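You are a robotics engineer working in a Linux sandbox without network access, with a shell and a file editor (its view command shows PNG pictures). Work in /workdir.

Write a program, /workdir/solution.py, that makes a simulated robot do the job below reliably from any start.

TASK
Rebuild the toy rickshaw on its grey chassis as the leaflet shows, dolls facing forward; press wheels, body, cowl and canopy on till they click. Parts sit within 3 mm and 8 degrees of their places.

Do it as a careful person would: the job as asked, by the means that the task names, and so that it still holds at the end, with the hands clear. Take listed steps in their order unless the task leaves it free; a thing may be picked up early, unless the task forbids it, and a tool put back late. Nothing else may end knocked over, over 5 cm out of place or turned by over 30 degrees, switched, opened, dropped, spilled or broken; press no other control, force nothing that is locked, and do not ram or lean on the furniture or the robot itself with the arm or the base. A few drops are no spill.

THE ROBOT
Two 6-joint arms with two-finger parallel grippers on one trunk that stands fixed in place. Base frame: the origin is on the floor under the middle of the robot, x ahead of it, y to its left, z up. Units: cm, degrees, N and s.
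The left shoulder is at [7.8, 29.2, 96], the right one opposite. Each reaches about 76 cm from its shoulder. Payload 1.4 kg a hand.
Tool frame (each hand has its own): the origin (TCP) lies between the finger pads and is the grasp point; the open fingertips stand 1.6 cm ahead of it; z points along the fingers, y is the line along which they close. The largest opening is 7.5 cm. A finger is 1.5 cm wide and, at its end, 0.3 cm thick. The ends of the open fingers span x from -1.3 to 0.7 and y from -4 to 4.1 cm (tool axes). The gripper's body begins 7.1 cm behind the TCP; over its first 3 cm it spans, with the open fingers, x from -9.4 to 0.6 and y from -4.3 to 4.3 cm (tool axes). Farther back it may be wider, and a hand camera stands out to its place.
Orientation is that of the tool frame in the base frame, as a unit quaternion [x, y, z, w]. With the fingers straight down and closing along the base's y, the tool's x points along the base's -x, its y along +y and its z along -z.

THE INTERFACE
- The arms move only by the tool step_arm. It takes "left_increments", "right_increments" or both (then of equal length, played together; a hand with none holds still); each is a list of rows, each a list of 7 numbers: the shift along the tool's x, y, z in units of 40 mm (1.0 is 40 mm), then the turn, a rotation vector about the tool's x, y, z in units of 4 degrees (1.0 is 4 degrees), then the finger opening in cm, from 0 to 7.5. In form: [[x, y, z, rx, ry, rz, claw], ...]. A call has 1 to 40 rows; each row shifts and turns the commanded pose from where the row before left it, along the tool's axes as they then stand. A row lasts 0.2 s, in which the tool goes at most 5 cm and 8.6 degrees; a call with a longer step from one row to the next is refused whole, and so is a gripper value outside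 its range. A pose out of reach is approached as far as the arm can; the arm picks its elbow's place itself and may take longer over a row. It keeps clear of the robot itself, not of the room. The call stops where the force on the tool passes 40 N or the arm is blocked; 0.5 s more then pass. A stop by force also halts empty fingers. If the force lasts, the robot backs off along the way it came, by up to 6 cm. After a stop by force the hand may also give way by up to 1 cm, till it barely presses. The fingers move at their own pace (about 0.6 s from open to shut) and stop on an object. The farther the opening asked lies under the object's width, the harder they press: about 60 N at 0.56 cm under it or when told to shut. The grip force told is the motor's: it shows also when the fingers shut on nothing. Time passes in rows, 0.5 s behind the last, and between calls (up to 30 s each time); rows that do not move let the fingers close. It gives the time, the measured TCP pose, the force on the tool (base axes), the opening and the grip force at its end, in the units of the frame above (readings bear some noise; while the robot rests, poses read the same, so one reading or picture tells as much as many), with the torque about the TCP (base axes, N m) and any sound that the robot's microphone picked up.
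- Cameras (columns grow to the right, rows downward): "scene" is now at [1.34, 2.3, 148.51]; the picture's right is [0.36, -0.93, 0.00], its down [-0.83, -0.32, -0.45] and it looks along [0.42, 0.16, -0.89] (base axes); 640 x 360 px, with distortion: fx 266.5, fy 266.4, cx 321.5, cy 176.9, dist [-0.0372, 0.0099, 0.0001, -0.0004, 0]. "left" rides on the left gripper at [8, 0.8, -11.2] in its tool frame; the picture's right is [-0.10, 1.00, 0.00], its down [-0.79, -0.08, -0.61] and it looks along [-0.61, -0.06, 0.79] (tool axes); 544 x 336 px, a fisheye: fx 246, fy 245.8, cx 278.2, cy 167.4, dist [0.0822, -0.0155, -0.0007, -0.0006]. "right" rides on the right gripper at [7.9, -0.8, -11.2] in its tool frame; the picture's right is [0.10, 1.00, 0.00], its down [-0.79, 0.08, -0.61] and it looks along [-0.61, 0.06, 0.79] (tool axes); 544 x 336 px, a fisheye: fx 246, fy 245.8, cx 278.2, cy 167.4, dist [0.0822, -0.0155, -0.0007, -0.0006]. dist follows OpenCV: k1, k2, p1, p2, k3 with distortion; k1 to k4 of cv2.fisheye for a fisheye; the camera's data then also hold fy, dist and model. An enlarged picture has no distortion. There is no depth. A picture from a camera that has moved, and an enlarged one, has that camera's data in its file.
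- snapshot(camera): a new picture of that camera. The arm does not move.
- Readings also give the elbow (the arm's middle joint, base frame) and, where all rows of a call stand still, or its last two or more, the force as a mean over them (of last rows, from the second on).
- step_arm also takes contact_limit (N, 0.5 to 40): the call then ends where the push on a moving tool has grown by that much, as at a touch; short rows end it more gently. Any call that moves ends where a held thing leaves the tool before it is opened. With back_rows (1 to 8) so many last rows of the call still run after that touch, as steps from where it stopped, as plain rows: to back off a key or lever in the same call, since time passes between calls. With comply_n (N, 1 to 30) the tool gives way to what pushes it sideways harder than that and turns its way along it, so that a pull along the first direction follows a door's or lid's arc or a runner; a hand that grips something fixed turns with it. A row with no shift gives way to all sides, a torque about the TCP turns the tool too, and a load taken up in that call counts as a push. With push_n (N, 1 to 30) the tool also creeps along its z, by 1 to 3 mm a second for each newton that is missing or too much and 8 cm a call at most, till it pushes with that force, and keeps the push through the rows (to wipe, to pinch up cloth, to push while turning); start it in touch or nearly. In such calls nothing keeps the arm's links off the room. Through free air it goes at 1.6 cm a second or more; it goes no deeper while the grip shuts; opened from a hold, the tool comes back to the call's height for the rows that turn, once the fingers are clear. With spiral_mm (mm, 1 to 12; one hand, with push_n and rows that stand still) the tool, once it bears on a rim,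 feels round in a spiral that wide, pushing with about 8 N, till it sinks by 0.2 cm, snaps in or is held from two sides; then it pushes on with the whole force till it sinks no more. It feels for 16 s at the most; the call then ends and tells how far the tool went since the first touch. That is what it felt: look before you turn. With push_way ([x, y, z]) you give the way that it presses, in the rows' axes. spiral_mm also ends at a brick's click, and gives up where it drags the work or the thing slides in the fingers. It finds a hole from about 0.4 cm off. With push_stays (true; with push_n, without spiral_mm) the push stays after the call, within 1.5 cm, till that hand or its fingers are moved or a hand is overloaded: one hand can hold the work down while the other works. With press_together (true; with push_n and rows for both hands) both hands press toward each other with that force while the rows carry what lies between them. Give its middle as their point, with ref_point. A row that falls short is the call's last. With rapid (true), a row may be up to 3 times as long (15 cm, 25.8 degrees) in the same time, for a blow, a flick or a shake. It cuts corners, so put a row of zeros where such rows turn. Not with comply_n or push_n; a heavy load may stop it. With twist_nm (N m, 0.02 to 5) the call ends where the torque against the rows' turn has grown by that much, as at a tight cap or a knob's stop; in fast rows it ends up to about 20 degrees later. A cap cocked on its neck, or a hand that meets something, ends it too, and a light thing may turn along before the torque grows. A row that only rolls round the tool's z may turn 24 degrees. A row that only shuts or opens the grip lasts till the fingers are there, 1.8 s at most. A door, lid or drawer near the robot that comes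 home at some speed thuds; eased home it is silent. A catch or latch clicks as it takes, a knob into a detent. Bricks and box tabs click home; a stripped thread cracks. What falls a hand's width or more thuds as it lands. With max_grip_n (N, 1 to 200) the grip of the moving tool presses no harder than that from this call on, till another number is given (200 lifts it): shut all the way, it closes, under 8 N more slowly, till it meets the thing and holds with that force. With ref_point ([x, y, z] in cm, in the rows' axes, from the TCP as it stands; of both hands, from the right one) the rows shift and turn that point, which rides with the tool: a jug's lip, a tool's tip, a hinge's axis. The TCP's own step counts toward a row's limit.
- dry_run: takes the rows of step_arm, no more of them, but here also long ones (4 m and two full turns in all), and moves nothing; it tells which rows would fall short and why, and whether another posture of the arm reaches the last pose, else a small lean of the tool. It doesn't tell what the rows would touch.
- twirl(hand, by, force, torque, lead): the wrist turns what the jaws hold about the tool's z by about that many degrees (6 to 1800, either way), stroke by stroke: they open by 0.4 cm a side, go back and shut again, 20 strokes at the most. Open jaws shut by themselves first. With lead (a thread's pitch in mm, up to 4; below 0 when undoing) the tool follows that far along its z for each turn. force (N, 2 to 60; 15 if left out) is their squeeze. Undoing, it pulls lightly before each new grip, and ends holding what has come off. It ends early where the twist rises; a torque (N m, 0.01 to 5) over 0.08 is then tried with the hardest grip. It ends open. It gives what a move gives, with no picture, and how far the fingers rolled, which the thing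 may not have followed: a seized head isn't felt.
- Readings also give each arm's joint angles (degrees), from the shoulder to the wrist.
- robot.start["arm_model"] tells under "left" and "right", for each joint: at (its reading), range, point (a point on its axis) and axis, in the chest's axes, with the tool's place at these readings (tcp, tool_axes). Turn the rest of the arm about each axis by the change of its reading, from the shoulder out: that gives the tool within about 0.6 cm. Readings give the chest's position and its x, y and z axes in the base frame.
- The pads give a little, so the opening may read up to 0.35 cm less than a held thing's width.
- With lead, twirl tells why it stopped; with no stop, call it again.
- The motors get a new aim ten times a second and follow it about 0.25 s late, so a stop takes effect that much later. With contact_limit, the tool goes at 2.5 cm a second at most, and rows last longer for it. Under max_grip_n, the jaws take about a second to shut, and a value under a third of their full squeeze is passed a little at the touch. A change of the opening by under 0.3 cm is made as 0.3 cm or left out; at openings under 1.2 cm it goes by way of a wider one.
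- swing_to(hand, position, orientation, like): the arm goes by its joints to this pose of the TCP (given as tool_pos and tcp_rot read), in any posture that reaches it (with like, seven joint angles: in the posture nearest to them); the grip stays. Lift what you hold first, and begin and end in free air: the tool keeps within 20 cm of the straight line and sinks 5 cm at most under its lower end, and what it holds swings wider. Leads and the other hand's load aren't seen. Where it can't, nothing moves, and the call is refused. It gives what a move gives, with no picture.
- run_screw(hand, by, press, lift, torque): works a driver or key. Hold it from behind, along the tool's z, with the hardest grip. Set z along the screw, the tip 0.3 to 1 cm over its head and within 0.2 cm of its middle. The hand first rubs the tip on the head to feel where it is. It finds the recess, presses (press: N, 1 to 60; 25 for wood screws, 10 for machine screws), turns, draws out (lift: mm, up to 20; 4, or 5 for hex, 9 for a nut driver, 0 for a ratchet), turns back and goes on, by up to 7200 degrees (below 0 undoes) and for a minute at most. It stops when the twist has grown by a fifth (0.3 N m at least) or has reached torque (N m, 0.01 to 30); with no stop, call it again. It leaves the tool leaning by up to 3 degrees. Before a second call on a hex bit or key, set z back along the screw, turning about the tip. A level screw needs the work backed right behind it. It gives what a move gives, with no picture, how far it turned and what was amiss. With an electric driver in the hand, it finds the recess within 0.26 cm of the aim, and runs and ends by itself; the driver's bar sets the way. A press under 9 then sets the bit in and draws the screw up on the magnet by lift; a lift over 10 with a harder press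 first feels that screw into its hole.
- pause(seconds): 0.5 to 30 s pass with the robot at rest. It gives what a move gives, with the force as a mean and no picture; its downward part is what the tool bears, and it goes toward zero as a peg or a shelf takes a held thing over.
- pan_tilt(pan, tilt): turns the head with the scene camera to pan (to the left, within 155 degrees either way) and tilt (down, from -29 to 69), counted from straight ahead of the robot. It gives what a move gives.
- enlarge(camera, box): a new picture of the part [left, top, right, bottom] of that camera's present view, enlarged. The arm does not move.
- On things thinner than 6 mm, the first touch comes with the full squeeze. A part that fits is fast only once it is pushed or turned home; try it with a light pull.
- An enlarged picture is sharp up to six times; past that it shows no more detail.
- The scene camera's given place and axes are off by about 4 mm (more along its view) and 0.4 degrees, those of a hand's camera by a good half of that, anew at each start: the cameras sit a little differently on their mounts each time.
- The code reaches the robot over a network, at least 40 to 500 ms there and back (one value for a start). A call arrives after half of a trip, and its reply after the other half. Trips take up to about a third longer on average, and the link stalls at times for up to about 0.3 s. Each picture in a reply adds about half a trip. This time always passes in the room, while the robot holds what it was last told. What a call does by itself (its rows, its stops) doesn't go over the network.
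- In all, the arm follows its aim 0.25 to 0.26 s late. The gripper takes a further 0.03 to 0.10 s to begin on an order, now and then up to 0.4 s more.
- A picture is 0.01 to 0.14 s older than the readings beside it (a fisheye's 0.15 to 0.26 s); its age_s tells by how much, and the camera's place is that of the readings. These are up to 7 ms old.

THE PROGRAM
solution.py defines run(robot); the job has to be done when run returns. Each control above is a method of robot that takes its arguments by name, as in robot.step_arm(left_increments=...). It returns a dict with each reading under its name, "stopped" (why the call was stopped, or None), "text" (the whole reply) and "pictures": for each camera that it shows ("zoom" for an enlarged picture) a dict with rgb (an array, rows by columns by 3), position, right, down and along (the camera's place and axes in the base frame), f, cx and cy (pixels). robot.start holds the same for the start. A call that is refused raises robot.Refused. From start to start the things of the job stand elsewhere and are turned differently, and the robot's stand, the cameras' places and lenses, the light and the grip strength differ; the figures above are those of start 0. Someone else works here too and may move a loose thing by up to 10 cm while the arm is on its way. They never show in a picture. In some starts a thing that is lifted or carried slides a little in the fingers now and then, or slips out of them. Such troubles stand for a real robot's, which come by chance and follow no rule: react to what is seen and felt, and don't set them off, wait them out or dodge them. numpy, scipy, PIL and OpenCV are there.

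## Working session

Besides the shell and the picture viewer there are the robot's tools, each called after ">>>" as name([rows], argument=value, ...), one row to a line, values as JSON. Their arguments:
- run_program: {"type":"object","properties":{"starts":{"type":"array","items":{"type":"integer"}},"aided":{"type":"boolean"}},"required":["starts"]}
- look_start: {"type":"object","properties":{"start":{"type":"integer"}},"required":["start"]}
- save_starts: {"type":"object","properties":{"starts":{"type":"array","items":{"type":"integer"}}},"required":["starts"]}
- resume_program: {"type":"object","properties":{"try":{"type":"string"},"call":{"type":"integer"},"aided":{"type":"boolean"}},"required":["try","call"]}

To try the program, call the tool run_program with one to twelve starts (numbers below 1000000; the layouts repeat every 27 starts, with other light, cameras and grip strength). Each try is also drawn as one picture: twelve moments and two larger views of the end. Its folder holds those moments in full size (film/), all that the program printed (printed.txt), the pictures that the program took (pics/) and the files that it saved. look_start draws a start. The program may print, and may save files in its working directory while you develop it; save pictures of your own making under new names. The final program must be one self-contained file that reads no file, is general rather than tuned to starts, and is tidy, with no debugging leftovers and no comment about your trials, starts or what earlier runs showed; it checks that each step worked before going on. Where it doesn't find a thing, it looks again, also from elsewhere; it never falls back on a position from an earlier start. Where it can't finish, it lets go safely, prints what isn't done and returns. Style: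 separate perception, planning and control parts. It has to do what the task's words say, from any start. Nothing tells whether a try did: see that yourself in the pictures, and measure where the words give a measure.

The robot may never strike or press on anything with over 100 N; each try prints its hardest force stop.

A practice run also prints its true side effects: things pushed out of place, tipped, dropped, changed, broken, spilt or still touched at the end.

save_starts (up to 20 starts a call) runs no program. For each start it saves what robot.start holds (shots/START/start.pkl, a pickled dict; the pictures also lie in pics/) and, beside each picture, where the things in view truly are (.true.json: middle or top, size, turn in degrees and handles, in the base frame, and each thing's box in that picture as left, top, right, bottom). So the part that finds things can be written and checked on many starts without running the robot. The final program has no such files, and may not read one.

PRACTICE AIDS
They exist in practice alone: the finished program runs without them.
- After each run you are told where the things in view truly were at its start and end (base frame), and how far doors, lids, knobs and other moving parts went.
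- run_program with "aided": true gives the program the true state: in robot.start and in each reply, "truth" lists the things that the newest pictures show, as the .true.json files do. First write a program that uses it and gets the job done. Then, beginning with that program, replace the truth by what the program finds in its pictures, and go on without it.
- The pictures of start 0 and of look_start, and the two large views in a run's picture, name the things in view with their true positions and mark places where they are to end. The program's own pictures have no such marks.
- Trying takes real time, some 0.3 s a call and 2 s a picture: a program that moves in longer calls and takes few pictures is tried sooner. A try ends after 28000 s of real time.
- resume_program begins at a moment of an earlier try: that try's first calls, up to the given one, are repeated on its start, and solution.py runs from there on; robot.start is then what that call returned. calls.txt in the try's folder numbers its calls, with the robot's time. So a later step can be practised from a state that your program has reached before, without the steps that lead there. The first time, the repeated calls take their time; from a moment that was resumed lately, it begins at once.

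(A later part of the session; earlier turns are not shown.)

```bash
cd /workdir/src; cat geo.py kin.py shapes.py parts.py
```

```text
import numpy as np
from scipy.spatial.transform import Rotation

SKEW = np.array([np.cross(np.eye(3), axis) for axis in np.eye(3)]).reshape(3, 9)
UP = np.array([0.0, 0.0, 1.0])


def norm(v):
    return np.linalg.norm(v, axis=-1)


def unit(v):
    v = np.asarray(v, float)
    return v / (norm(v)[..., None] + 1e-12)


def direction(axis):
    return np.eye(3)["xyz".index(axis)] if isinstance(axis, str) else unit(axis)


def skew(v):
    return (v @ SKEW).reshape(*np.shape(v), 3)


def rot(vector):
    """The rotation matrix of a rotation vector in radians. Like most helpers here, it also takes stacks."""
    vector = np.asarray(vector, float)
    angle = norm(vector)[..., None, None] + 1e-12
    k = skew(vector) / angle
    return np.eye(3) + np.sin(angle) * k + (1 - np.cos(angle)) * k @ k


def rotvec(matrix):
    return Rotation.from_matrix(matrix[:3, :3]).as_rotvec()


def pose(position=(0, 0, 0), axes=np.eye(3)):
    t = np.zeros((*np.broadcast_shapes(np.shape(position)[:-1], np.shape(axes)[:-2]), 4, 4))
    t[..., :3, :3], t[..., :3, 3], t[..., 3, 3] = axes, position, 1
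    return t


def shift(x=0.0, y=0.0, z=0.0):
    return pose((x, y, z))


def turn(axis, degrees):
    return pose(axes=rot(direction(axis) * np.radians(degrees)[..., None]))


def inv(t):
    return pose(-np.einsum("...ji,...j->...i", t[..., :3, :3], t[..., :3, 3]), t[..., :3, :3].swapaxes(-1, -2))


def apply(t, points):
    points = np.asarray(points, float)
    return points @ t[..., :3, :3].swapaxes(-1, -2) + (t[..., :3, 3] if points.ndim == 1 else t[..., None, :3, 3])


def angle_to(a, b):
    """The angle in degrees between two directions."""
    return np.degrees(np.arccos(np.clip(np.sum(unit(a) * unit(b), -1), -1, 1)))


def angle_between(a, b):
    """The angle in degrees between the orientations of two poses."""
    return np.degrees(np.arccos(np.clip((np.sum(a[..., :3, :3] * b[..., :3, :3], (-1, -2)) - 1) / 2, -1, 1)))


def blend(a, b, s):
    return pose(a[:3, 3] + s * (b[:3, 3] - a[:3, 3]), a[:3, :3] @ rot(s * rotvec(inv(a) @ b)))


def frame_along(z, y):
    """Axes with this z, and with y as near to the given direction as can be."""
    z = unit(z)
    x = unit(np.cross(y, z))
    return np.stack([x, np.cross(z, x), np.broadcast_to(z, x.shape)], -1)


def heading(v):
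    return np.degrees(np.arctan2(v[..., 1], v[..., 0]))


def wrap(degrees, period=360.0):
    return (degrees + period / 2) % period - period / 2


def orthonormal(matrix):
    u, _, v = np.linalg.svd(matrix)
    return u @ v


def adjoint(t):
    matrix = np.zeros((6, 6))
    matrix[:3, :3] = matrix[3:, 3:] = t[:3, :3]
    matrix[:3, 3:] = skew(t[:3, 3]) @ t[:3, :3]
    return matrix


def twist_pose(twist):
    return pose(twist[:3], rot(twist[3:]))


def pose_twist(t):
    return np.r_[t[:3, 3], rotvec(t)]


def spread(cm, degrees, at=None):
    """The covariance of a pose with these standard deviations along and about its axes, or those of frame `at`."""
    covariance = np.diag(np.r_[np.broadcast_to(cm, 3), np.radians(np.broadcast_to(degrees, 3))] ** 2)
    return covariance if at is None else adjoint(at) @ covariance @ adjoint(at).T
import numpy as np
from geo import *

JOINTS = [0, 1, 3, 4, 5, 6]


class Chain:
    """The kinematics of one arm, as its motors read it. Joint angles are in degrees; stacks are welcome."""

    def __init__(self, start, side):
        model = start["arm_model"][side]
        chest = pose(start["chest position"], orthonormal(np.array(start["chest axes"]).T))
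        self.home = np.array(model["at"])[JOINTS]
        self.limits = np.array(model["range"])[JOINTS]
        self.points = apply(chest, np.array(model["point"])[JOINTS])
        self.axes = unit(np.array(model["axis"])[JOINTS] @ chest[:3, :3].T)
        self.tool = chest @ pose(model["tcp"], orthonormal(np.array(model["tool_axes"]).T))
        self.base = self.points[0]
        wrist = self.points[5] + self.axes[5] * (self.axes[5] @ (self.points[4] - self.points[5]))
        self.wrist_in_tool = apply(inv(self.tool), wrist)
        self.outward = unit((wrist - self.base) * [1, 1, 0])
        self.sideways = np.cross(UP, self.outward)
        plane = [(p - self.base) @ self.outward + 1j * p[2] for p in (*self.points[1:4], wrist)]
        self.shoulder, self.links = plane[0], np.diff(plane)
        self.signs = np.sign([self.axes[0][2], *(-self.axes[1:4] @ self.sideways)])

    def forward(self, q):
        """The tool's pose, and a point on each joint's axis and its direction."""
        turns = rot(self.axes * np.radians(q - self.home)[..., None])
        steps = pose(self.points - np.einsum("...kij,kj->...ki", turns, self.points), turns)
        for joint in range(1, 6):
            steps[..., joint, :, :] = steps[..., joint - 1, :, :] @ steps[..., joint, :, :]
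        points, axes = (np.einsum("...kij,kj->...ki", steps[..., :3, :3], v) for v in (self.points, self.axes))
        return steps[..., 5, :, :] @ self.tool, points + steps[..., :3, 3], axes

    def pose(self, q):
        return self.forward(q)[0]

    def inverse(self, target):
        """The elbow-up joint angles of a pose, whatever the joints' ranges; out of reach, the arm is straight."""
        wrist = apply(target, self.wrist_in_tool) - self.base * [1, 1, 0]
        swing = np.radians(heading(wrist) - heading(self.outward))
        axes = rot(-swing[..., None] * UP) @ target[..., :3, :3]
        last = np.exp(1j * np.arctan2(axes[..., 2, 2], axes[..., 2] @ self.outward))
        upper, fore, hand = np.abs(self.links)
        span = norm(wrist[..., :2]) + 1j * wrist[..., 2] - last * hand - self.shoulder
        length = np.clip(abs(span), abs(upper - fore) + 0.01, upper + fore - 0.01)
        span *= length / abs(span)
        elbow = span / length * upper * np.exp(1j * np.arccos((upper ** 2 + length ** 2 - fore ** 2) / (2 * upper * length)))
        pitches = np.angle(np.stack([elbow, span - elbow, last], -1) / self.links)
        turns = [swing, *np.moveaxis(np.diff(pitches, prepend=0), -1, 0)]
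        turns = [angle * sign for angle, sign in zip(turns, self.signs)]
        axes = rot(self.sideways * pitches[..., 2:]) @ axes
        for joint, column in ((4, 2), (5, 0)):
            first, now = self.tool[:3, column], axes[..., column]
            turns.append(np.arctan2(now @ np.cross(self.axes[joint], first), now @ first))
            axes = rot(-self.axes[joint] * turns[-1][..., None]) @ axes
        middle = self.limits.mean(1)
        return middle + wrap(self.home + np.degrees(np.stack(turns, -1)) - middle)

    def leeway(self, q):
        """How many degrees the nearest joint is from its end. A nearly straight elbow counts as an end, and so does
        a wrist that is nearly locked."""
        bend = np.degrees(np.angle(self.links[0] / self.links[1])) - self.signs[2] * (q[..., 2] - self.home[2])
        ends = np.minimum(q - self.limits[:, 0], self.limits[:, 1] - q) - [0, 0, 0, 0, 12, 0]
        return np.minimum(ends.min(-1), bend - 15)

    def weight_torques(self, q):
        """Roughly what the arm's own weight puts on each joint, in N m."""
        t, points, axes = self.forward(q)
        places = [points[1], points[1:3].mean(0), points[2:4].mean(0), points[4], points[5], apply(t, (-4, 0, -10))]
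        levers = np.triu(np.tile([0, 14, 10, 4.5, 4, 7.5], (6, 1)))[..., None] * (places - points[:, None])
        return np.sum(np.cross(UP, levers.sum(1)) * axes, 1) / 100
import functools
import numpy as np
from scipy.spatial import ConvexHull
from geo import *

COLOURS = dict(
    table=(195, 190, 180), floor=(195, 190, 180), paper=(200, 195, 180), grey=(110, 108, 108), black=(32, 32, 32), finger=(38, 38, 38), hole=(10, 10, 10),
    steel=(120, 120, 120), lead=(75, 73, 73), red=(150, 35, 32), brown=(88, 48, 28), orange=(205, 110, 25),
    blue=(42, 65, 135), strap=(165, 155, 130), green=(40, 100, 40), pink=(160, 75, 95), skin=(160, 105, 60),
    hair=(38, 32, 28), yellow=(170, 130, 15), lamp=(150, 145, 125), wood=(140, 105, 60), hub=(105, 105, 105))


class Solid:
    """A convex piece of one colour: the hull of some points, swollen by a rounding radius."""

    def __init__(self, points, colour, radius=0.0, trust=1.0):
        self.points, self.colour, self.radius, self.trust = np.asarray(points, float), colour, radius, trust

    def moved(self, t):
        return Solid(apply(t, self.points), self.colour, self.radius, self.trust)


def box(x, y, z, colour, radius=0.0, trust=1.0):
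    spans = [(-s, s) if np.isscalar(s) else sorted(s) for s in (x, y, z)]
    x, y, z = [(low + radius, high - radius) for low, high in spans]
    return Solid([(a, b, c) for a in x for b in y for c in z], colour, radius, trust)


def slab(outline, y, colour, radius=0.0, trust=1.0):
    """An outline in the x-z plane, drawn out along y."""
    return Solid([(a, b, c) for a, c in outline for b in ((-y, y) if np.isscalar(y) else y)], colour, radius, trust)


def lathe(profile, colour, at=(0, 0, 0), axis="z", sides=20, trust=1.0):
    """A profile of (radius, height) pairs, turned about an axis."""
    angles = np.arange(sides) * 2 * np.pi / sides
    swell = 1 + (1 - np.cos(np.pi / sides)) * 0.6
    points = np.array([(r * swell * np.cos(a), r * swell * np.sin(a), h) for r, h in profile for a in angles])
    order = dict(x=[2, 0, 1], y=[1, 2, 0], z=[0, 1, 2])[axis]
    return Solid(points[:, order] + at, colour, trust=trust)


def ring(profile, colour, pieces=12):
    """Like `lathe`, with the middle left open."""
    return [Solid([(r * np.cos(a), r * np.sin(a), h) for r, h in profile for a in (piece + np.arange(4) / 3) * 2 * np.pi / pieces], colour)
            for piece in range(pieces)]


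def mirrored(*solids):
    return [*solids, *(s.moved(np.diag([1.0, -1, 1, 1])) for s in solids)]


class Shape:
    """Solids made ready for sight tests (face planes) and for fitting (points along the edges).
    `alike` tells in how many ways it can be turned about z with no change to be seen (0: in any way);
    `pinches` are (middle, axis, width, cost) of the places where two fingers can hold it."""

    def __init__(self, solids, pinches=(), alike=1, spacing=0.2):
        self.solids, self.pinches, self.alike = solids, pinches, alike
        self.hulls = [ConvexHull(solid.points) for solid in solids]
        planes, starts, rows = [], [], []
        for index, (solid, hull) in enumerate(zip(solids, self.hulls)):
            faces = hull.equations
            if solid.radius > 0.05:
                bevels = (faces[:, None] + faces[hull.neighbors]).reshape(-1, 4)
                faces = np.vstack([faces, bevels / norm(bevels[:, :3])[:, None]])
            faces = faces[np.unique(faces.round(4), axis=0, return_index=True)[1]]
            starts.append(sum(map(len, planes)))
            planes.append(faces - [0, 0, 0, solid.radius])
            if solid.trust > 0:
                rows += [(*row, index) for row in self._edge_points(hull, spacing)]
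        self.planes, self.starts = np.vstack(planes).astype(np.float32), np.array(starts)
        rows = np.array(rows).reshape(-1, 14)
        self.point, self.tangent, self.face_a, self.face_b = (rows[:, i:i + 3] for i in (0, 3, 6, 9))
        self.length, self.owner = rows[:, 12], rows[:, 13].astype(int)
        self.radius = np.array([s.radius for s in solids])[self.owner]
        self.trust = np.array([s.trust for s in solids])[self.owner]
        self.sharp = (np.sum(self.face_a * self.face_b, 1) < 0.65) & (self.radius < 0.04)
        self.colours = np.array([COLOURS[s.colour] for s in solids], float)
        self.unseen = np.array([s.colour == "floor" for s in solids])
        for out, along in ((self.face_a, self.face_b), (self.face_b, self.face_a)):
            beyond = self._heights(self.point + 0.06 * out - 0.03 * along)
            same = np.all(self.colours[:, None] == self.colours[self.owner], 2)
            self.sharp &= ~np.any((beyond < 0) & same, 0)
        corners = np.vstack([s.points + s.radius * way for s in solids for way in (*np.eye(3), *-np.eye(3))])
        self.corners = corners[ConvexHull(corners).vertices]
        self.low, self.high = corners.min(0), corners.max(0)
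        self.middle, self.reach = (self.low + self.high) / 2, norm(self.high - self.low) / 2

    @staticmethod
    def _edge_points(hull, spacing):
        for face, neighbours in enumerate(hull.neighbors):
            for corner, other in enumerate(neighbours):
                a, b = hull.equations[face, :3], hull.equations[other, :3]
                if other < face or a @ b > 0.9999:
                    continue
                start, end = hull.points[np.delete(hull.simplices[face], corner)]
                length = norm(end - start)
                count = max(1, int(round(length / spacing)))
                for s in (np.arange(count) + 0.5) / count:
                    yield (*(start + s * (end - start)), *((end - start) / length), *a, *b, length / count)

    def joined(self, other, t):
        return Shape([*self.solids, *(solid.moved(t) for solid in other.solids)], self.pinches)

    def cast(self, origin, rays):
        """Distance along each unit ray to the first solid that it meets (inf if none), and that solid."""
        depth, solid = np.full(len(rays), np.inf), np.zeros(len(rays), int)
        to_middle = self.middle - origin
        along = rays @ to_middle
        near = np.flatnonzero(to_middle @ to_middle - along ** 2 < self.reach ** 2)
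        if len(near):
            height = (self.planes[:, :3] @ origin + self.planes[:, 3]).astype(np.float32)[:, None]
            slope = self.planes[:, :3] @ rays[near].T.astype(np.float32)
            slope[slope == 0] = 1e-9
            crossing = -height / slope
            enter = np.maximum.reduceat(np.where(slope < 0, crossing, 0), self.starts)
            leave = np.minimum.reduceat(np.where(slope > 0, crossing, np.inf), self.starts)
            enter[(enter >= leave) | (enter <= 0) | self.unseen[:, None]] = np.inf
            solid[near] = enter.argmin(0)
            depth[near] = enter.min(0)
        return depth, solid

    def _heights(self, points):
        return np.maximum.reduceat(self.planes[:, :3] @ points.T.astype(np.float32) + self.planes[:, 3:], self.starts)

    def gap(self, t, spheres, most=2.0):
        """For each set of spheres (x, y, z, radius), at least how far it is from the shape at pose `t`."""
        points, radii = (spheres[..., :3] - t[:3, 3]) @ t[:3, :3], spheres[..., 3]
        gaps = norm(np.maximum(np.abs(points - self.middle) - (self.high - self.middle), 0)) - radii
        near = gaps < most
        if near.any():
            exact = self._heights(points[near]).min(0) - radii[near]
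            gaps[near] = np.where(gaps[near] > -radii[near], np.maximum(gaps[near], exact), exact)
        return np.minimum(gaps.min(-1), most)

    def skin(self):
        """Some points of the surface, as spheres."""
        points = np.vstack([self.point[::1 + len(self.point) // 110], self.corners[::1 + len(self.corners) // 40]])
        return np.column_stack([points, np.zeros(len(points))])

    def balance(self):
        """The centre of its weight."""
        return np.average([s.points.mean(0) for s in self.solids], 0, [hull.volume for hull in self.hulls])

    def steadiness(self, down):
        """By how many degrees it can be tipped, lying with this direction down, before it falls."""
        points = (self.corners - self.balance) @ frame_along(down, (0.1, 1, 0.2))
        height = points[:, 2].max()
        feet = points[points[:, 2] > height - 0.04, :2]
        return np.degrees(np.arctan2(-ConvexHull(feet, qhull_options="QJ").equations[:, 2].max(), height)) if len(feet) > 2 else 0.0

    def rests(self):
        """The poses in which it can lie over the origin on the plane z = 0, each with its steadiness."""
        downs = [-UP, UP, (1, 0, 0), (-1, 0, 0)] if self.alike == 0 else [-UP, *ConvexHull(self.corners).equations[:, :3]]
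        found = []
        for steadiness, down in sorted(((self.steadiness(down), down) for down in map(unit, downs)), key=lambda e: -e[0]):
            lying = self.alike == 0 and down[2] == 0
            if (steadiness > 2.5 or lying) and all(angle_to(down, -t[2, :3]) > 12 for t, _ in found):
                t = pose(axes=frame_along(-down, (0, 1, 0) if abs(down[1]) < 0.8 else UP).T)
                found.append((shift(*-apply(t, self.middle)[:2], (self.corners @ down).max()) @ t, max(steadiness, 8 * lying)))
        return found
import functools
from shapes import *


def peg(x, y, low, top, colour):
    return lathe([(0.3, low), (0.3, top - 0.17), (0.18, top)], colour, (x, y, 0), sides=12)


def stub(x, inner, outer):
    return lathe([(0.28, inner), (0.28, outer - 0.15), (0.18, outer)], "steel", (x, 0, 0.65), "y", 12, 0.3)


def bevelled(x, y, z, colour, bevel=0.15):
    """A key that narrows at its top."""
    return Solid([*box(x, y, (z[0], z[1] - bevel), colour).points,
                  *box((x[0] + bevel, x[1] - bevel), y - bevel, z, colour).points], colour)


def arch(x, z, inner, outer, y, colour):
    angles = np.radians(np.linspace(25, 155, 7))
    return [slab([(x + r * np.cos(a), z + r * np.sin(a)) for a in pair for r in (inner, outer)], y, colour)
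            for pair in zip(angles, angles[1:])]


def ball(radius, height, colour):
    return lathe([(radius * np.cos(a), height + radius * np.sin(a)) for a in np.radians(np.linspace(-75, 88, 12))],
                 colour)


def across(height, width, cost):
    """Pinches from all sides of something round."""
    return [((0, 0, height), (np.cos(a), np.sin(a), 0), width, cost) for a in np.radians(range(0, 180, 30))]


CHASSIS = Shape([
    box((0, 12.9), 2.5, (0, 1.2), "grey", 0.03), box((12.9, 15.48), 0.36, (0.15, 1.17), "black"),
    box((-0.24, 0), 2.38, (0.2, 0.8), "black"), box((8.6, 9.2), 0.82, (1.2, 1.83), "grey"),
    *mirrored(stub(2.9, 2.5, 3.3), stub(14.7, 0.36, 1.2), peg(3.5, 1.3, 1.2, 2, "grey"), peg(12, 1.3, 1.2, 2, "grey"))],
    [((x, 0, 0.6), "y", 5.0, abs(x - 7.5) / 4) for x in (1.0, 4.8, 6.0, 7.2, 8.6, 10.2, 11.6)])
WHEEL = Shape([lathe([(1.55, 0), (1.7, 0.15), (1.7, 0.85), (1.55, 1.0)], "black", sides=32),
               lathe([(1.1, 0.9), (1.1, 1.01)], "hub", sides=24), lathe([(0.4, 1.0), (0.4, 1.1)], "hub", trust=0)],
              across(0.55, 3.4, 0), alike=0)
BODY = Shape([
    box((-3.5, 3.6), 2.54, (0, 0.97), "black"), box((-3.5, -3.11), 2.54, (0.97, 3.2), "black"),
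    box((3.21, 3.6), 2.54, (0.97, 2.4), "black"), box((-3.76, -3.5), 2.8, (2.44, 2.74), "black"),
    box(0.15, 0.8, (0.97, 1.45), "black"), box((-3.53, -3.5), 1.04, (1.02, 1.8), "yellow"),
    *mirrored(slab([(-3.5, 0.97), (-3.5, 3.2), (0.88, 3.2), (1.47, 2.0), (1.47, 0.97)], (2.15, 2.54), "black"),
              slab([(1.47, 0.97), (1.47, 1.33), (3.21, 2.4), (3.6, 2.4), (3.6, 0.97)], (2.15, 2.54), "black"),
              box((-3.5, 0.7), (2.54, 2.8), (2.44, 2.74), "black"), *arch(-0.62, -0.45, 1.95, 2.2, (2.54, 3.75), "black"),
              box((-3.56, -3.5), (1.43, 2.27), (1.13, 2.03), "red"))],
    [((-0.3, 0, 2.55), "y", 5.6, 0), ((2.7, 0, 0.9), "y", 5.08, 2), ((3.4, 0, 1.8), "x", 0.39, 3),
     ((-3.2, 1.9, 1.6), "z", 3.2, 4), ((-3.2, -1.9, 1.6), "z", 3.2, 4)])
COWL = Shape([
    box((-1.3, 1.085), 2.5, (0, 2.65), "black"), lathe([(0.28, 2.63), (0.28, 2.655)], "hole", (-0.7, 0, 0), sides=12),
    *mirrored(lathe([(0.42, 1.085), (0.34, 1.22), (0.13, 1.28)], "lamp", (0, 2.01, 1.92), "x", 12)),
    slab([(1.085, 1.7), (2.4, 1.75), (2.4, 1.5), (1.085, 1.45)], 1.61, "orange"),
    slab([(2.4, 1.75), (3.4, 1.5), (3.4, 1.25), (2.4, 1.5)], 1.61, "orange"),
    slab([(3.4, 1.5), (4.1, 1.15), (4.0, 0.95), (3.4, 1.25)], 1.61, "orange")],
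    [((0, 0, 1.6), "y", 5.0, 0), ((-0.1, 0, 2.25), "x", 2.385, 2), *(((-0.1, y, 1.32), "z", 2.65, 2) for y in (-1.7, 0, 1.7))])
SEAT = Shape([box((-1.2, 1.17), 1.49, (0, 1.98), "brown", 0.08), box((-1.48, -1.1), 1.49, (0.96, 3.2), "brown", 0.12),
              peg(0, 0, 1.98, 2.76, "brown")],
             [((-0.1, 0, 1.4), "y", 2.98, 0), ((-0.15, 0, 1.5), "x", 2.65, 1), ((-1.29, 0, 2.7), "x", 0.38, 3)])
BENCH = Shape([box((-1.75, 1.15), 2.05, (0, 1.1), "red", 0.12), box((-1.75, -1.05), 2.05, (0.9, 4.0), "red", 0.2),
               peg(0, 0, 1.1, 1.88, "red")],
              [((-1.4, 0, 3.2), "y", 4.1, 0), ((-0.4, 0, 0.6), "y", 4.1, 0.5), ((-1.4, 0, 3.2), "x", 0.7, 0.5),
               ((0, 1.3, 0.55), "z", 1.1, 2), ((0, -1.3, 0.55), "z", 1.1, 2)])
HANDLEBAR = Shape([lathe([(0.15, -0.9), (0.235, -0.77), (0.235, 0)], "steel", sides=12, trust=0.5),
                   lathe([(0.48, 0), (0.48, 1.19)], "lead"), lathe([(0.315, -1.7), (0.315, 1.7)], "lead", (0, 0, 1.47), "y", 12)],
                  [*(((x, 0, 1.47), "y", 3.4, 0.5 + 5 * abs(x)) for x in (-0.15, 0, 0.15)), ((0, 0, 1.5), "x", 0.62, 1.5),
                   ((0, 0, 0.65), "x", 0.96, 0), ((0, 0, 0.55), "y", 0.96, 1.5), ((0, 0, 0.44), "z", 2.68, 3),
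                   *(((0, y, 1.47), "z", 0.62, abs(y)) for y in (-1.5, -1.15, 1.15, 1.5))], alike=2)
DOLLS = {colour: Shape([lathe([(0.9, 0), (0.9, 1.6), (0.82, 2.1), (0.6, 2.45), (0.3, 2.65)], colour), ball(0.83, 3.22, "hair")],
                       across(1.2, 1.8, 0), alike=0) for colour in ("green", "pink")}
QUARTER = np.radians(np.linspace(0, 90, 6))


def roof_rib(x, low, top):
    return [(x, side * y, z) for side in (-1, 1)
            for y, z in [(2.85, low), *zip(1.98 + 0.87 * np.cos(QUARTER), top - 0.69 + 0.69 * np.sin(QUARTER))]]


def screen_frame(low, top, y):
    return slab([(6.6 - 0.107 * z - back, z) for z in (low, top) for back in (0, 0.54)], y, "orange")


CANOPY = Shape([
    Solid([*(p for a in QUARTER for p in roof_rib(-5.13 - 1.47 * np.cos(a), 4, 4.54 + 1.07 * np.sin(a))),
           *roof_rib(-2.55, 4, 5.61)], "orange"),
    Solid([*roof_rib(-2.55, 4.8, 5.61), *roof_rib(4.9, 4.8, 5.61), *roof_rib(6.17, 4.69, 5.42)], "orange"),
    box((-6.6, -6.35), 2.6, (0, 4), "orange"), box((-6.62, -6.6), 1.4, (2.17, 3.57), "lead"),
    screen_frame(0, 0.67, 2.13), screen_frame(4.52, 5, 2.13), bevelled((-2.65, -0.85), 0.4, (5.61, 6.4), "orange"),
    *mirrored(box((-6.6, -2.55), (2.6, 2.85), (0, 4), "orange"), screen_frame(0, 5, (2.13, 2.5)))],
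    [((-1.0, 0, 4.85), "y", 5.65, 0.5), ((-3.2, 0, 4.0), "y", 5.65, 0), ((2.5, 0, 4.85), "y", 5.65, 2),
     ((-4.3, 1.7, 2.8), "z", 5.61, 3), ((-4.3, -1.7, 2.8), "z", 5.61, 3)])
SUITCASE = Shape([box(1.9, 1.28, (0, 1.57), "blue", 0.12), box((1.24, 1.58), 1.31, (0, 1.6), "strap"),
                  box((-1.58, -1.24), 1.31, (0, 1.6), "strap")],
                 [((0, 0, 0.85), "y", 2.56, 0), ((0, 0, 0.85), "x", 3.8, 0.3), ((0, 0, 0.785), "z", 1.57, 1)], alike=2)
BLOCK = Shape([box(0.9, 0.9, (0, 1.2), "wood")], alike=4)
LEAFLET = Shape([slab([(-9.65, 0), (9.65, 0), (0, 26.5)], 21, "paper")], spacing=1.0)
TRAY_FLOOR = 0.4
TRAY = Shape([box(15.4, 10.9, (0, TRAY_FLOOR), "floor", trust=0), *mirrored(box(15.5, (10.6, 11), (0, 1.5), "table")),
              box((15.1, 15.5), 11, (0, 1.5), "table"), box((-15.5, -15.1), 11, (0, 1.5), "table")], alike=2, spacing=1.0)

FINGER_SECTIONS = [  # z; then x and the inner and outer y of the front edge; then those of the back edge
    (1.52, 0.5, 0, 0.05, -0.25, 0.05, 0.1), (1.3, 0.65, 0, 0.25, -0.54, 0, 0.27), (0, 0.68, 0, 0.44, -1.7, 0, 0.49),
    (-1.5, 0.66, 0, 0.73, -3.06, 0.08, 0.76), (-3, 0.67, 0.16, 1.34, -4.39, 0.17, 1.41),
    (-4.5, 0.66, 0.21, 1.97, -6.18, 0.32, 1.66), (-6.2, 0.66, 0.43, 2.58, -9.14, 0.3, 1.5)]


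@functools.lru_cache(maxsize=64)
def gripper(width):
    """The hand at an opening, in the tool frame."""
    rings = [[(xf, width / 2 + a, z), (xf, width / 2 + b, z), (xb, width / 2 + c, z), (xb, width / 2 + d, z)]
             for z, xf, a, b, xb, c, d in FINGER_SECTIONS]
    pieces = [Solid(a + b, "finger", trust=float(a[0][2] > -2)) for a, b in zip(rings, rings[1:])]
    return Shape([*mirrored(*pieces), box((-9.4, 0.7), 5.5, (-10, -6.2), "finger", trust=0)], spacing=0.3)
```

```bash
cd /workdir/src; cat vision.py belief.py
```

```text
import cv2
import numpy as np
from scipy.ndimage import gaussian_filter1d, maximum_filter1d
from geo import *
from shapes import *


def tones(rgb):
    """Lightness and two colour differences, on a scale that shadows change little."""
    r, g, b = np.moveaxis(np.log(np.asarray(rgb, np.float32) + 40), -1, 0)
    return np.stack([(r + g + b) / 3, (r - g) * 0.9, (b - g) * 0.9], -1)


class Picture:
    """A camera picture with its lens; `pose` is the camera's place as the robot reads it."""

    def __init__(self, data):
        self.rgb = data["rgb"]
        self.pose = pose(data["position"], orthonormal(np.array([data["right"], data["down"], data["along"]]).T))
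        self.focal = np.array([data["f"], data.get("fy", data["f"])])
        self.centre = np.array([data["cx"], data["cy"]])
        self.fisheye = np.asarray(data["dist"]) if data.get("model") == "fisheye" else None
        self.size = np.array(self.rgb.shape[1::-1])
        self.tones = tones(cv2.GaussianBlur(self.rgb.astype(np.float32), (0, 0), 0.6))

    def _bend(self, angle):
        return angle * (1 + sum(k * angle ** (2 * i + 2) for i, k in enumerate(self.fisheye)))

    def pixels(self, points):
        """Pixels of points given in the camera's frame."""
        if self.fisheye is None:
            return points[..., :2] / np.maximum(points[..., 2:], 1e-3) * self.focal + self.centre
        out = np.linalg.norm(points[..., :2], axis=-1, keepdims=True) + 1e-9
        angle = np.minimum(np.arctan2(out, points[..., 2:]), 1.7)
        return points[..., :2] / out * self._bend(angle) * self.focal + self.centre

    def rays(self, pixels):
        """Unit rays, in the camera's frame, through pixels."""
        flat = (np.asarray(pixels, float) - self.centre) / self.focal
        if self.fisheye is None:
            return unit(np.concatenate([flat, np.ones_like(flat[..., :1])], -1))
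        bent = np.linalg.norm(flat, axis=-1, keepdims=True) + 1e-9
        angles = np.linspace(0, 1.6, 400)
        angle = np.interp(bent, self._bend(angles), angles)
        return np.concatenate([flat / bent * np.sin(angle), np.cos(angle)], -1)

    def inside(self, pixels, margin=2):
        return np.all((pixels > margin) & (pixels < self.size - 1 - margin), -1)

    def sample(self, pixels, image=None):
        pixels = pixels.astype(np.float32)
        return cv2.remap(self.tones if image is None else image, pixels[..., 0], pixels[..., 1], cv2.INTER_LINEAR,
                         borderMode=cv2.BORDER_REPLICATE)


def first_hits(placed, rays):
    """Depth and colour of what each ray from the camera meets; `placed` holds (shape, pose in the camera)."""
    depth, colour = np.full(len(rays), np.inf), np.tile(np.array(COLOURS["table"], float), (len(rays), 1))
    for shape, t in placed:
        hit, solid = shape.cast(inv(t)[:3, 3], rays @ t[:3, :3])
        nearer = hit < depth
        depth[nearer], colour[nearer] = hit[nearer], shape.colours[solid[nearer]]
    return depth, colour


class Outline:
    """The edges of a shape that a picture should show, and how well the picture shows an edge beside each."""

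    def __init__(self, picture, shape, t, others=(), most=420):
        point = apply(t, shape.point)
        ray = unit(point)
        local = ray @ t[:3, :3]
        facing_a, facing_b = -np.sum(shape.face_a * local, 1), -np.sum(shape.face_b * local, 1)
        rim = facing_a * facing_b < 0
        index = np.flatnonzero(rim | (shape.sharp & (facing_a > 0) & (facing_b > 0)))
        across = np.cross(shape.tangent[index], local[index])
        weight = np.linalg.norm(across, axis=1) * shape.length[index] * shape.trust[index]
        across = unit(across)
        across *= np.where(np.sum(across * (shape.face_a + shape.face_b)[index], 1) < 0, -1, 1)[:, None]
        normal = across @ t[:3, :3].T
        point = point[index] + normal * shape.radius[index, None]
        keep = np.flatnonzero(picture.inside(picture.pixels(point), 4) & (point[:, 2] > 1) & (weight > 0.01))
        if len(keep) > 2 * most:
            weight *= len(keep) / (2 * most)
            keep = keep[np.linspace(0, len(keep) - 1, 2 * most).astype(int)]
        index, point, normal, weight = index[keep], point[keep], normal[keep], weight[keep]
        distance = np.linalg.norm(point, axis=1)
        rays = unit(np.vstack([point + 0.045 * normal, point - 0.045 * normal]))
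        depth, colour = first_hits([(shape, t), *others], rays)
        depth = depth.reshape(2, -1) - distance
        contrast = -np.diff(tones(colour).reshape(2, -1, 3), axis=0)[0]
        distinct = np.linalg.norm(contrast, axis=1) > 0.25
        rim = rim[index]
        seen = (depth[0] > np.where(rim, -0.03, -0.25)) & (depth[1] > -0.45) & (depth[1] < 0.45)
        seen &= distinct | ~rim | (depth[0] > 0.15)
        glancing = rim & shape.sharp[index] & (np.maximum(facing_a, facing_b)[index] < 0.25)
        weight *= np.where(distinct, 1.0, 0.3) * np.where(glancing, 0.4, 1.0)
        self.index, self.weight, self.distinct, self.rim = index[seen], weight[seen], distinct[seen], rim[seen]
        self.point, self.normal, self.contrast = point[seen], normal[seen], contrast[seen]
        self.local_point, self.local_normal = apply(inv(t), self.point), self.normal @ t[:3, :3]
        self.picture = picture
        self.pixel = picture.pixels(self.point)
        tangent = unit(picture.pixels(self.point + 0.01 * np.cross(self.normal, unit(self.point))) - self.pixel)
        outward = (picture.pixels(self.point + 0.01 * self.normal) - self.pixel) / 0.01
        outward -= tangent * np.sum(outward * tangent, 1, keepdims=True)
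        self.scale = np.linalg.norm(outward, axis=1)
        self.tangent, self.outward = tangent, unit(outward)

    def __len__(self):
        return len(self.index)

    def search(self, span):
        """Rates each step, up to `span` pixels to both sides of each point, as a place for its edge."""
        self.span = span = int(np.ceil(span)) + 3
        steps = np.arange(-span, span + 1)
        line = self.pixel[:, None] + steps[:, None] * self.outward[:, None]
        width = np.clip(0.07 * np.median(self.scale), 1.0, 3.0)
        strips = [self.picture.sample(line + s * width * self.tangent[:, None]) for s in (-1, 0, 1)]
        slope = gaussian_filter1d(sum(strips) / 3, 0.9, axis=1, order=1, mode="nearest")
        plain = np.linalg.norm(slope, axis=2)
        signed = np.einsum("nsc,nc->ns", slope, unit(self.contrast))
        doubt = np.interp(np.linalg.norm(self.contrast, axis=1), [0.25, 0.5, 0.9], [1.0, 0.7, 0.25])
        strength = np.maximum(signed, doubt[:, None] * plain)
        askew = np.linalg.norm(strips[2] - strips[0], axis=2) / (2 * width)
        self.strength = strength
        clear = np.maximum(strength - 0.8 * askew - 0.004, 0)
        full = 0.012 + 0.03 * np.sum(self.contrast ** 2, 1, keepdims=True)
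        peak = strength >= maximum_filter1d(strength, 3, axis=1)
        self.rating = np.where(peak & self.picture.inside(line, 1), clear / (clear + full), 0)
        self.rating[:, [0, -1]] = 0
        bend = np.minimum(np.roll(strength, 1, 1) + np.roll(strength, -1, 1) - 2 * strength, -1e-9)
        self.place = steps + np.clip((np.roll(strength, 1, 1) - np.roll(strength, -1, 1)) / (2 * bend), -0.5, 0.5)
        return self

    def offsets(self, t):
        """How many pixels outward each edge point lies if the shape stands at `t`."""
        moved = apply(t, self.local_point)
        return np.sum((self.picture.pixels(moved) - self.pixel) * self.outward, 1)

    def match(self, offsets, slack):
        """For each point, the way in pixels to its likeliest edge, and that edge's merit."""
        gap = self.place - offsets[:, None]
        merit = self.rating ** 2 * np.exp(-0.5 * (gap / slack) ** 2)
        best = merit.argmax(1)[:, None]
        return np.take_along_axis(gap, best, 1)[:, 0], np.take_along_axis(merit, best, 1)[:, 0]

    def best_shift(self, span, slack):
        """The shift in the picture, within `span` pixels, that brings the most edges into line, and its merit."""
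        wide = gaussian_filter1d(self.rating ** 2, slack, axis=1, mode="constant") * slack * 2.5
        grid = np.arange(-np.ceil(span / slack), np.ceil(span / slack) + 1) * slack
        shifts = np.stack(np.meshgrid(grid, grid), -1).reshape(-1, 2)
        shifts = shifts[np.linalg.norm(shifts, axis=1) <= span]
        columns = np.clip(np.rint(self.outward @ shifts.T).astype(int) + self.span, 0, 2 * self.span)
        merit = self.weight @ np.take_along_axis(np.minimum(wide, 0.8), columns, 1) / self.weight.sum()
        best = np.argmax(merit * (1 - 0.15 * np.sum(shifts ** 2, 1) / span ** 2))
        return shifts[best], merit[best]

    def agreement(self, t=None):
        """The share of the outline that has an edge right on it."""
        gap = self.place - (0 if t is None else self.offsets(t)[:, None])
        slack = np.maximum(1.2, 0.04 * self.scale)[:, None]
        found = np.max(np.minimum(self.rating / 0.45, 1) * (np.abs(gap) < slack), 1)
        return float(self.weight @ found / (self.weight.sum() + 1e-9))


class Fit:
    """The pose in a picture that suits both a shape's edges and a guess with its covariance."""

    def __init__(self, picture, shape, guess, covariance, others=(), finest=0.04):
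        self.picture, self.shape, self.guess, self.others = picture, shape, guess, others
        self.pose, self.agreement, self.information = guess, 0.0, np.zeros((6, 6))
        self.stiffness = np.linalg.inv(covariance)
        outline = Outline(picture, shape, guess, others, 200)
        self.extent = outline.weight.sum()
        if len(outline) < 6:
            return
        slopes = self._slopes(outline)
        doubt = np.sqrt(np.average(np.sum(slopes @ covariance * slopes, 1), weights=outline.weight))
        if doubt > 0.12:
            covariance = self._slide(outline, covariance, min(3.5 * doubt, 4.0))
            doubt = np.sqrt(np.average(np.sum(slopes @ covariance * slopes, 1), weights=outline.weight))
        slack = np.clip(2.0 * doubt, 0.1, 0.5)
        self._settle(slack)
        while slack > finest:
            slack = max(finest, slack * 0.45)
            self._settle(slack)

    def _slopes(self, outline):
        turning = np.cross(outline.local_point, outline.local_normal) * [1, 1, self.shape.alike > 0]
        return np.hstack([outline.local_normal, turning])

    def _slide(self, outline, covariance, span):
        """Moves the shape across the view, by up to `span` cm, onto its edges; gives the covariance that is left."""
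        scale = np.median(outline.scale)
        step = max(1.0, span * scale / 14, 0.07 * scale)
        pixels, _ = outline.search(span * scale).best_shift(span * scale, step)
        middle = np.average(outline.point, 0, outline.weight)
        way = self.picture.rays(self.picture.pixels(middle) + pixels) * np.linalg.norm(middle) - middle
        across = np.linalg.svd(middle[None])[2][1:]
        local = across @ self.guess[:3, :3]
        slopes = np.hstack([local, np.cross(apply(inv(self.guess), middle), local)])
        gain = covariance @ slopes.T @ np.linalg.inv(slopes @ covariance @ slopes.T + np.eye(2) * (step / scale) ** 2)
        self.pose = self.guess @ twist_pose(gain @ across @ way)
        return covariance - gain @ slopes @ covariance

    def _settle(self, slack):
        outline = Outline(self.picture, self.shape, self.pose, self.others)
        self.extent = outline.weight.sum()
        if len(outline) < 6:
            self.agreement = 0.0
            return
        scale = np.median(outline.scale)
        outline.search(max(3.0, 2.5 * slack * scale))
        slopes = np.column_stack([self._slopes(outline), outline.rim]) * outline.scale[:, None]
        swelling = 0.0
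        for narrowing in (1.0, 0.8, 0.6, 0.5, 0.4):
            reach = max(0.9, narrowing * slack * scale)
            gap, merit = outline.match(outline.offsets(self.pose) + swelling * slopes[:, 6], reach)
            weight = merit * outline.weight / (0.3 + (0.012 * scale) ** 2 + 0.1 * reach ** 2)
            normal, pull = (slopes.T * weight) @ slopes, slopes.T @ (weight * gap)
            firmness = 1 / (0.012 ** 2 + (0.3 / scale) ** 2)
            normal[6, 6] += firmness
            pull[6] -= firmness * swelling
            self.information = normal[:6, :6] - np.outer(normal[6, :6], normal[6, :6]) / normal[6, 6]
            normal[:6, :6] += self.stiffness
            pull[:6] -= self.stiffness @ pose_twist(inv(self.guess) @ self.pose)
            step = np.linalg.solve(normal, pull)
            self.pose, swelling = self.pose @ twist_pose(step[:6]), swelling + step[6]
        self.agreement = outline.agreement(self.pose)

    @property
    def surprise(self):
        """How many standard deviations the fit lies from the guess."""
        twist = pose_twist(inv(self.guess) @ self.pose)
        return float(np.sqrt(twist @ self.stiffness @ twist))
import numpy as np
from geo import *
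from vision import *


class Belief:
    """One Gaussian over the errors of the arms, the cameras and the things: an extended Kalman filter."""

    def __init__(self):
        self.nodes, self.covariance = [], np.zeros((0, 0))

    def enrol(self, node, covariance):
        start, size = len(self.covariance), len(covariance)
        self.covariance = np.pad(self.covariance, (0, size))
        self.covariance[start:, start:] = covariance
        self.nodes.append(node)
        return slice(start, start + size)

    def slope(self, a, b):
        """How the pose of `b` as seen from `a` (None: the room) changes with the errors, in the axes of `b`."""
        return b.slope() if a is None else b.slope() - adjoint(inv(b.pose) @ a.pose) @ a.slope()

    def doubt(self, a, b):
        slope = self.slope(a, b)
        return slope @ self.covariance @ slope.T

    def _correct(self, a, b, at, target, noise, information):
        """Moves frame `at` on `b` toward `target` in `a`, as far as the covariances and `noise` let it."""
        total = np.zeros(len(self.covariance))
        for _ in range(3):
            slope = adjoint(inv(at)) @ self.slope(a, b)
            shared = self.covariance @ slope.T
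            prior = slope @ shared + noise
            miss = pose_twist(inv(b.pose @ at) @ (target if a is None else a.pose @ target))
            step = shared @ np.linalg.solve(prior, miss + slope @ total) - total
            for node in self.nodes:
                node.nudge(step[node.span])
            total += step
        weight = np.linalg.inv(prior) if information is None else np.linalg.solve(np.eye(6) + information @ prior,
                                                                                  information)
        self.covariance -= shared @ weight @ shared.T
        self.covariance = (self.covariance + self.covariance.T) / 2

    def tell(self, a, b, expected, cm, degrees, at=np.eye(4)):
        """Takes in that frame `at` on `b` lies at `expected` in `a`, within these spreads."""
        self._correct(a, b, at, expected, spread(cm, degrees), None)

    def absorb(self, camera, thing, fit):
        self._correct(camera, thing, np.eye(4), fit.pose, FIT_NOISE, fit.information)


FIT_NOISE = spread(0.012, 0.2)


class Frame:
    """A pose that is fixed to a parent (None: the room) and known only within some spread."""

    def __init__(self, belief, parent, local, cm, degrees):
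        self.belief, self.parent, self.local = belief, parent, local
        self.span = belief.enrol(self, spread(cm, degrees))

    @property
    def pose(self):
        return self.local if self.parent is None else self.parent.pose @ self.local

    def slope(self):
        slope = np.zeros((6, len(self.belief.covariance)))
        if self.parent is not None:
            slope = adjoint(inv(self.local)) @ self.parent.slope()
        slope[:, self.span] += np.eye(6)
        return slope

    def nudge(self, step):
        self.local = self.local @ twist_pose(step)

    def attach(self, parent):
        """From now on it moves with `parent`."""
        change = np.eye(len(self.belief.covariance))
        change[self.span] = self.belief.slope(parent, self)
        self.belief.covariance = change @ self.belief.covariance @ change.T
        self.parent, self.local = parent, self.pose if parent is None else inv(parent.pose) @ self.pose

    def loosen(self, covariance):
        """It may have moved by so much."""
        self.belief.covariance[self.span, self.span] += covariance

    def place(self, parent, local, covariance):
        """Forgets what was known and starts from a new guess."""
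        self.belief.covariance[self.span] = self.belief.covariance[:, self.span] = 0
        self.parent, self.local = parent, local
        self.loosen(covariance)


class Wrist:
    """The true pose of a tool. It differs from the read one by each joint's offset, its give under the arm's weight
    and its play, and by a wobble. Play and wobble are forgotten as the arm moves on."""

    OFFSET, GIVE, PLAY = [1.5, 1.5, 1.5, 2, 2, 3], [0, 0.1, 0.1, 0.4, 0.4, 0.4], [0.09, 0.04, 0.04, 0.08, 0.13, 0.13]
    VARIANCE = np.r_[np.radians([*OFFSET, *GIVE, *PLAY]) ** 2, np.diag(spread(0.08, 0.3))]

    def __init__(self, belief, chain, read, joints):
        self.belief, self.chain, self.read, self.joints = belief, chain, read, joints
        self.errors = np.zeros(24)
        self.span = belief.enrol(self, np.diag(self.VARIANCE))
        self.nudge(0)

    def offsets(self, joints):
        return np.degrees(self.errors[:6] + self.errors[6:12] * self.chain.weight_torques(joints))

    def nudge(self, step):
        self.errors = self.errors + step
        self.true_joints = self.joints + self.offsets(self.joints) + np.degrees(self.errors[12:18])
        error = inv(self.chain.pose(self.joints)) @ self.chain.pose(self.true_joints)
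        self.pose = self.read @ error @ twist_pose(self.errors[18:])

    def slope(self):
        tool, points, axes = self.chain.forward(self.true_joints)
        turns = np.hstack([np.cross(axes, tool[:3, 3] - points) @ tool[:3, :3], axes @ tool[:3, :3]]).T
        slope = np.zeros((6, len(self.belief.covariance)))
        slope[:, self.span] = np.hstack([turns, turns * self.chain.weight_torques(self.joints), turns, np.eye(6)])
        return slope

    def _kept(self, read, joints):
        """The shares of the errors that are left after a move to these readings."""
        way = np.linalg.norm(read[:3, 3] - self.read[:3, 3]) / 30 + angle_between(read, self.read) / 60
        stirred = min(0.3, 10 * way)
        return np.r_[np.ones(12), np.exp(-np.abs(joints - self.joints) / 0.25 - stirred), np.full(6, np.exp(-way - 0.002))]

    def as_read(self, goal):
        """What the motors will read when the tool truly stands at `goal`."""
        joints = self.chain.inverse(goal)
        joints = joints - self.offsets(joints)
        left = self.errors * self._kept(goal @ inv(self.pose) @ self.read, joints)
        error = inv(self.chain.pose(joints)) @ self.chain.pose(joints + self.offsets(joints) + np.degrees(left[12:18]))
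        return goal @ inv(error @ twist_pose(left[18:]))

    def moved_to(self, read, joints):
        kept = self._kept(read, joints)
        self.read, self.joints = read, joints
        self.forget(kept)

    def forget(self, kept):
        covariance = self.belief.covariance
        covariance[self.span] *= kept[:, None]
        covariance[:, self.span] *= kept
        covariance[self.span, self.span] += np.diag((1 - kept ** 2) * self.VARIANCE)
        self.nudge(self.errors * (kept - 1))

    def loosen(self, cm, degrees):
        """A load may have bent the arm by so much more than its motors tell."""
        wobble = slice(self.span.stop - 6, self.span.stop)
        self.belief.covariance[wobble, wobble] += spread(cm, degrees)
```

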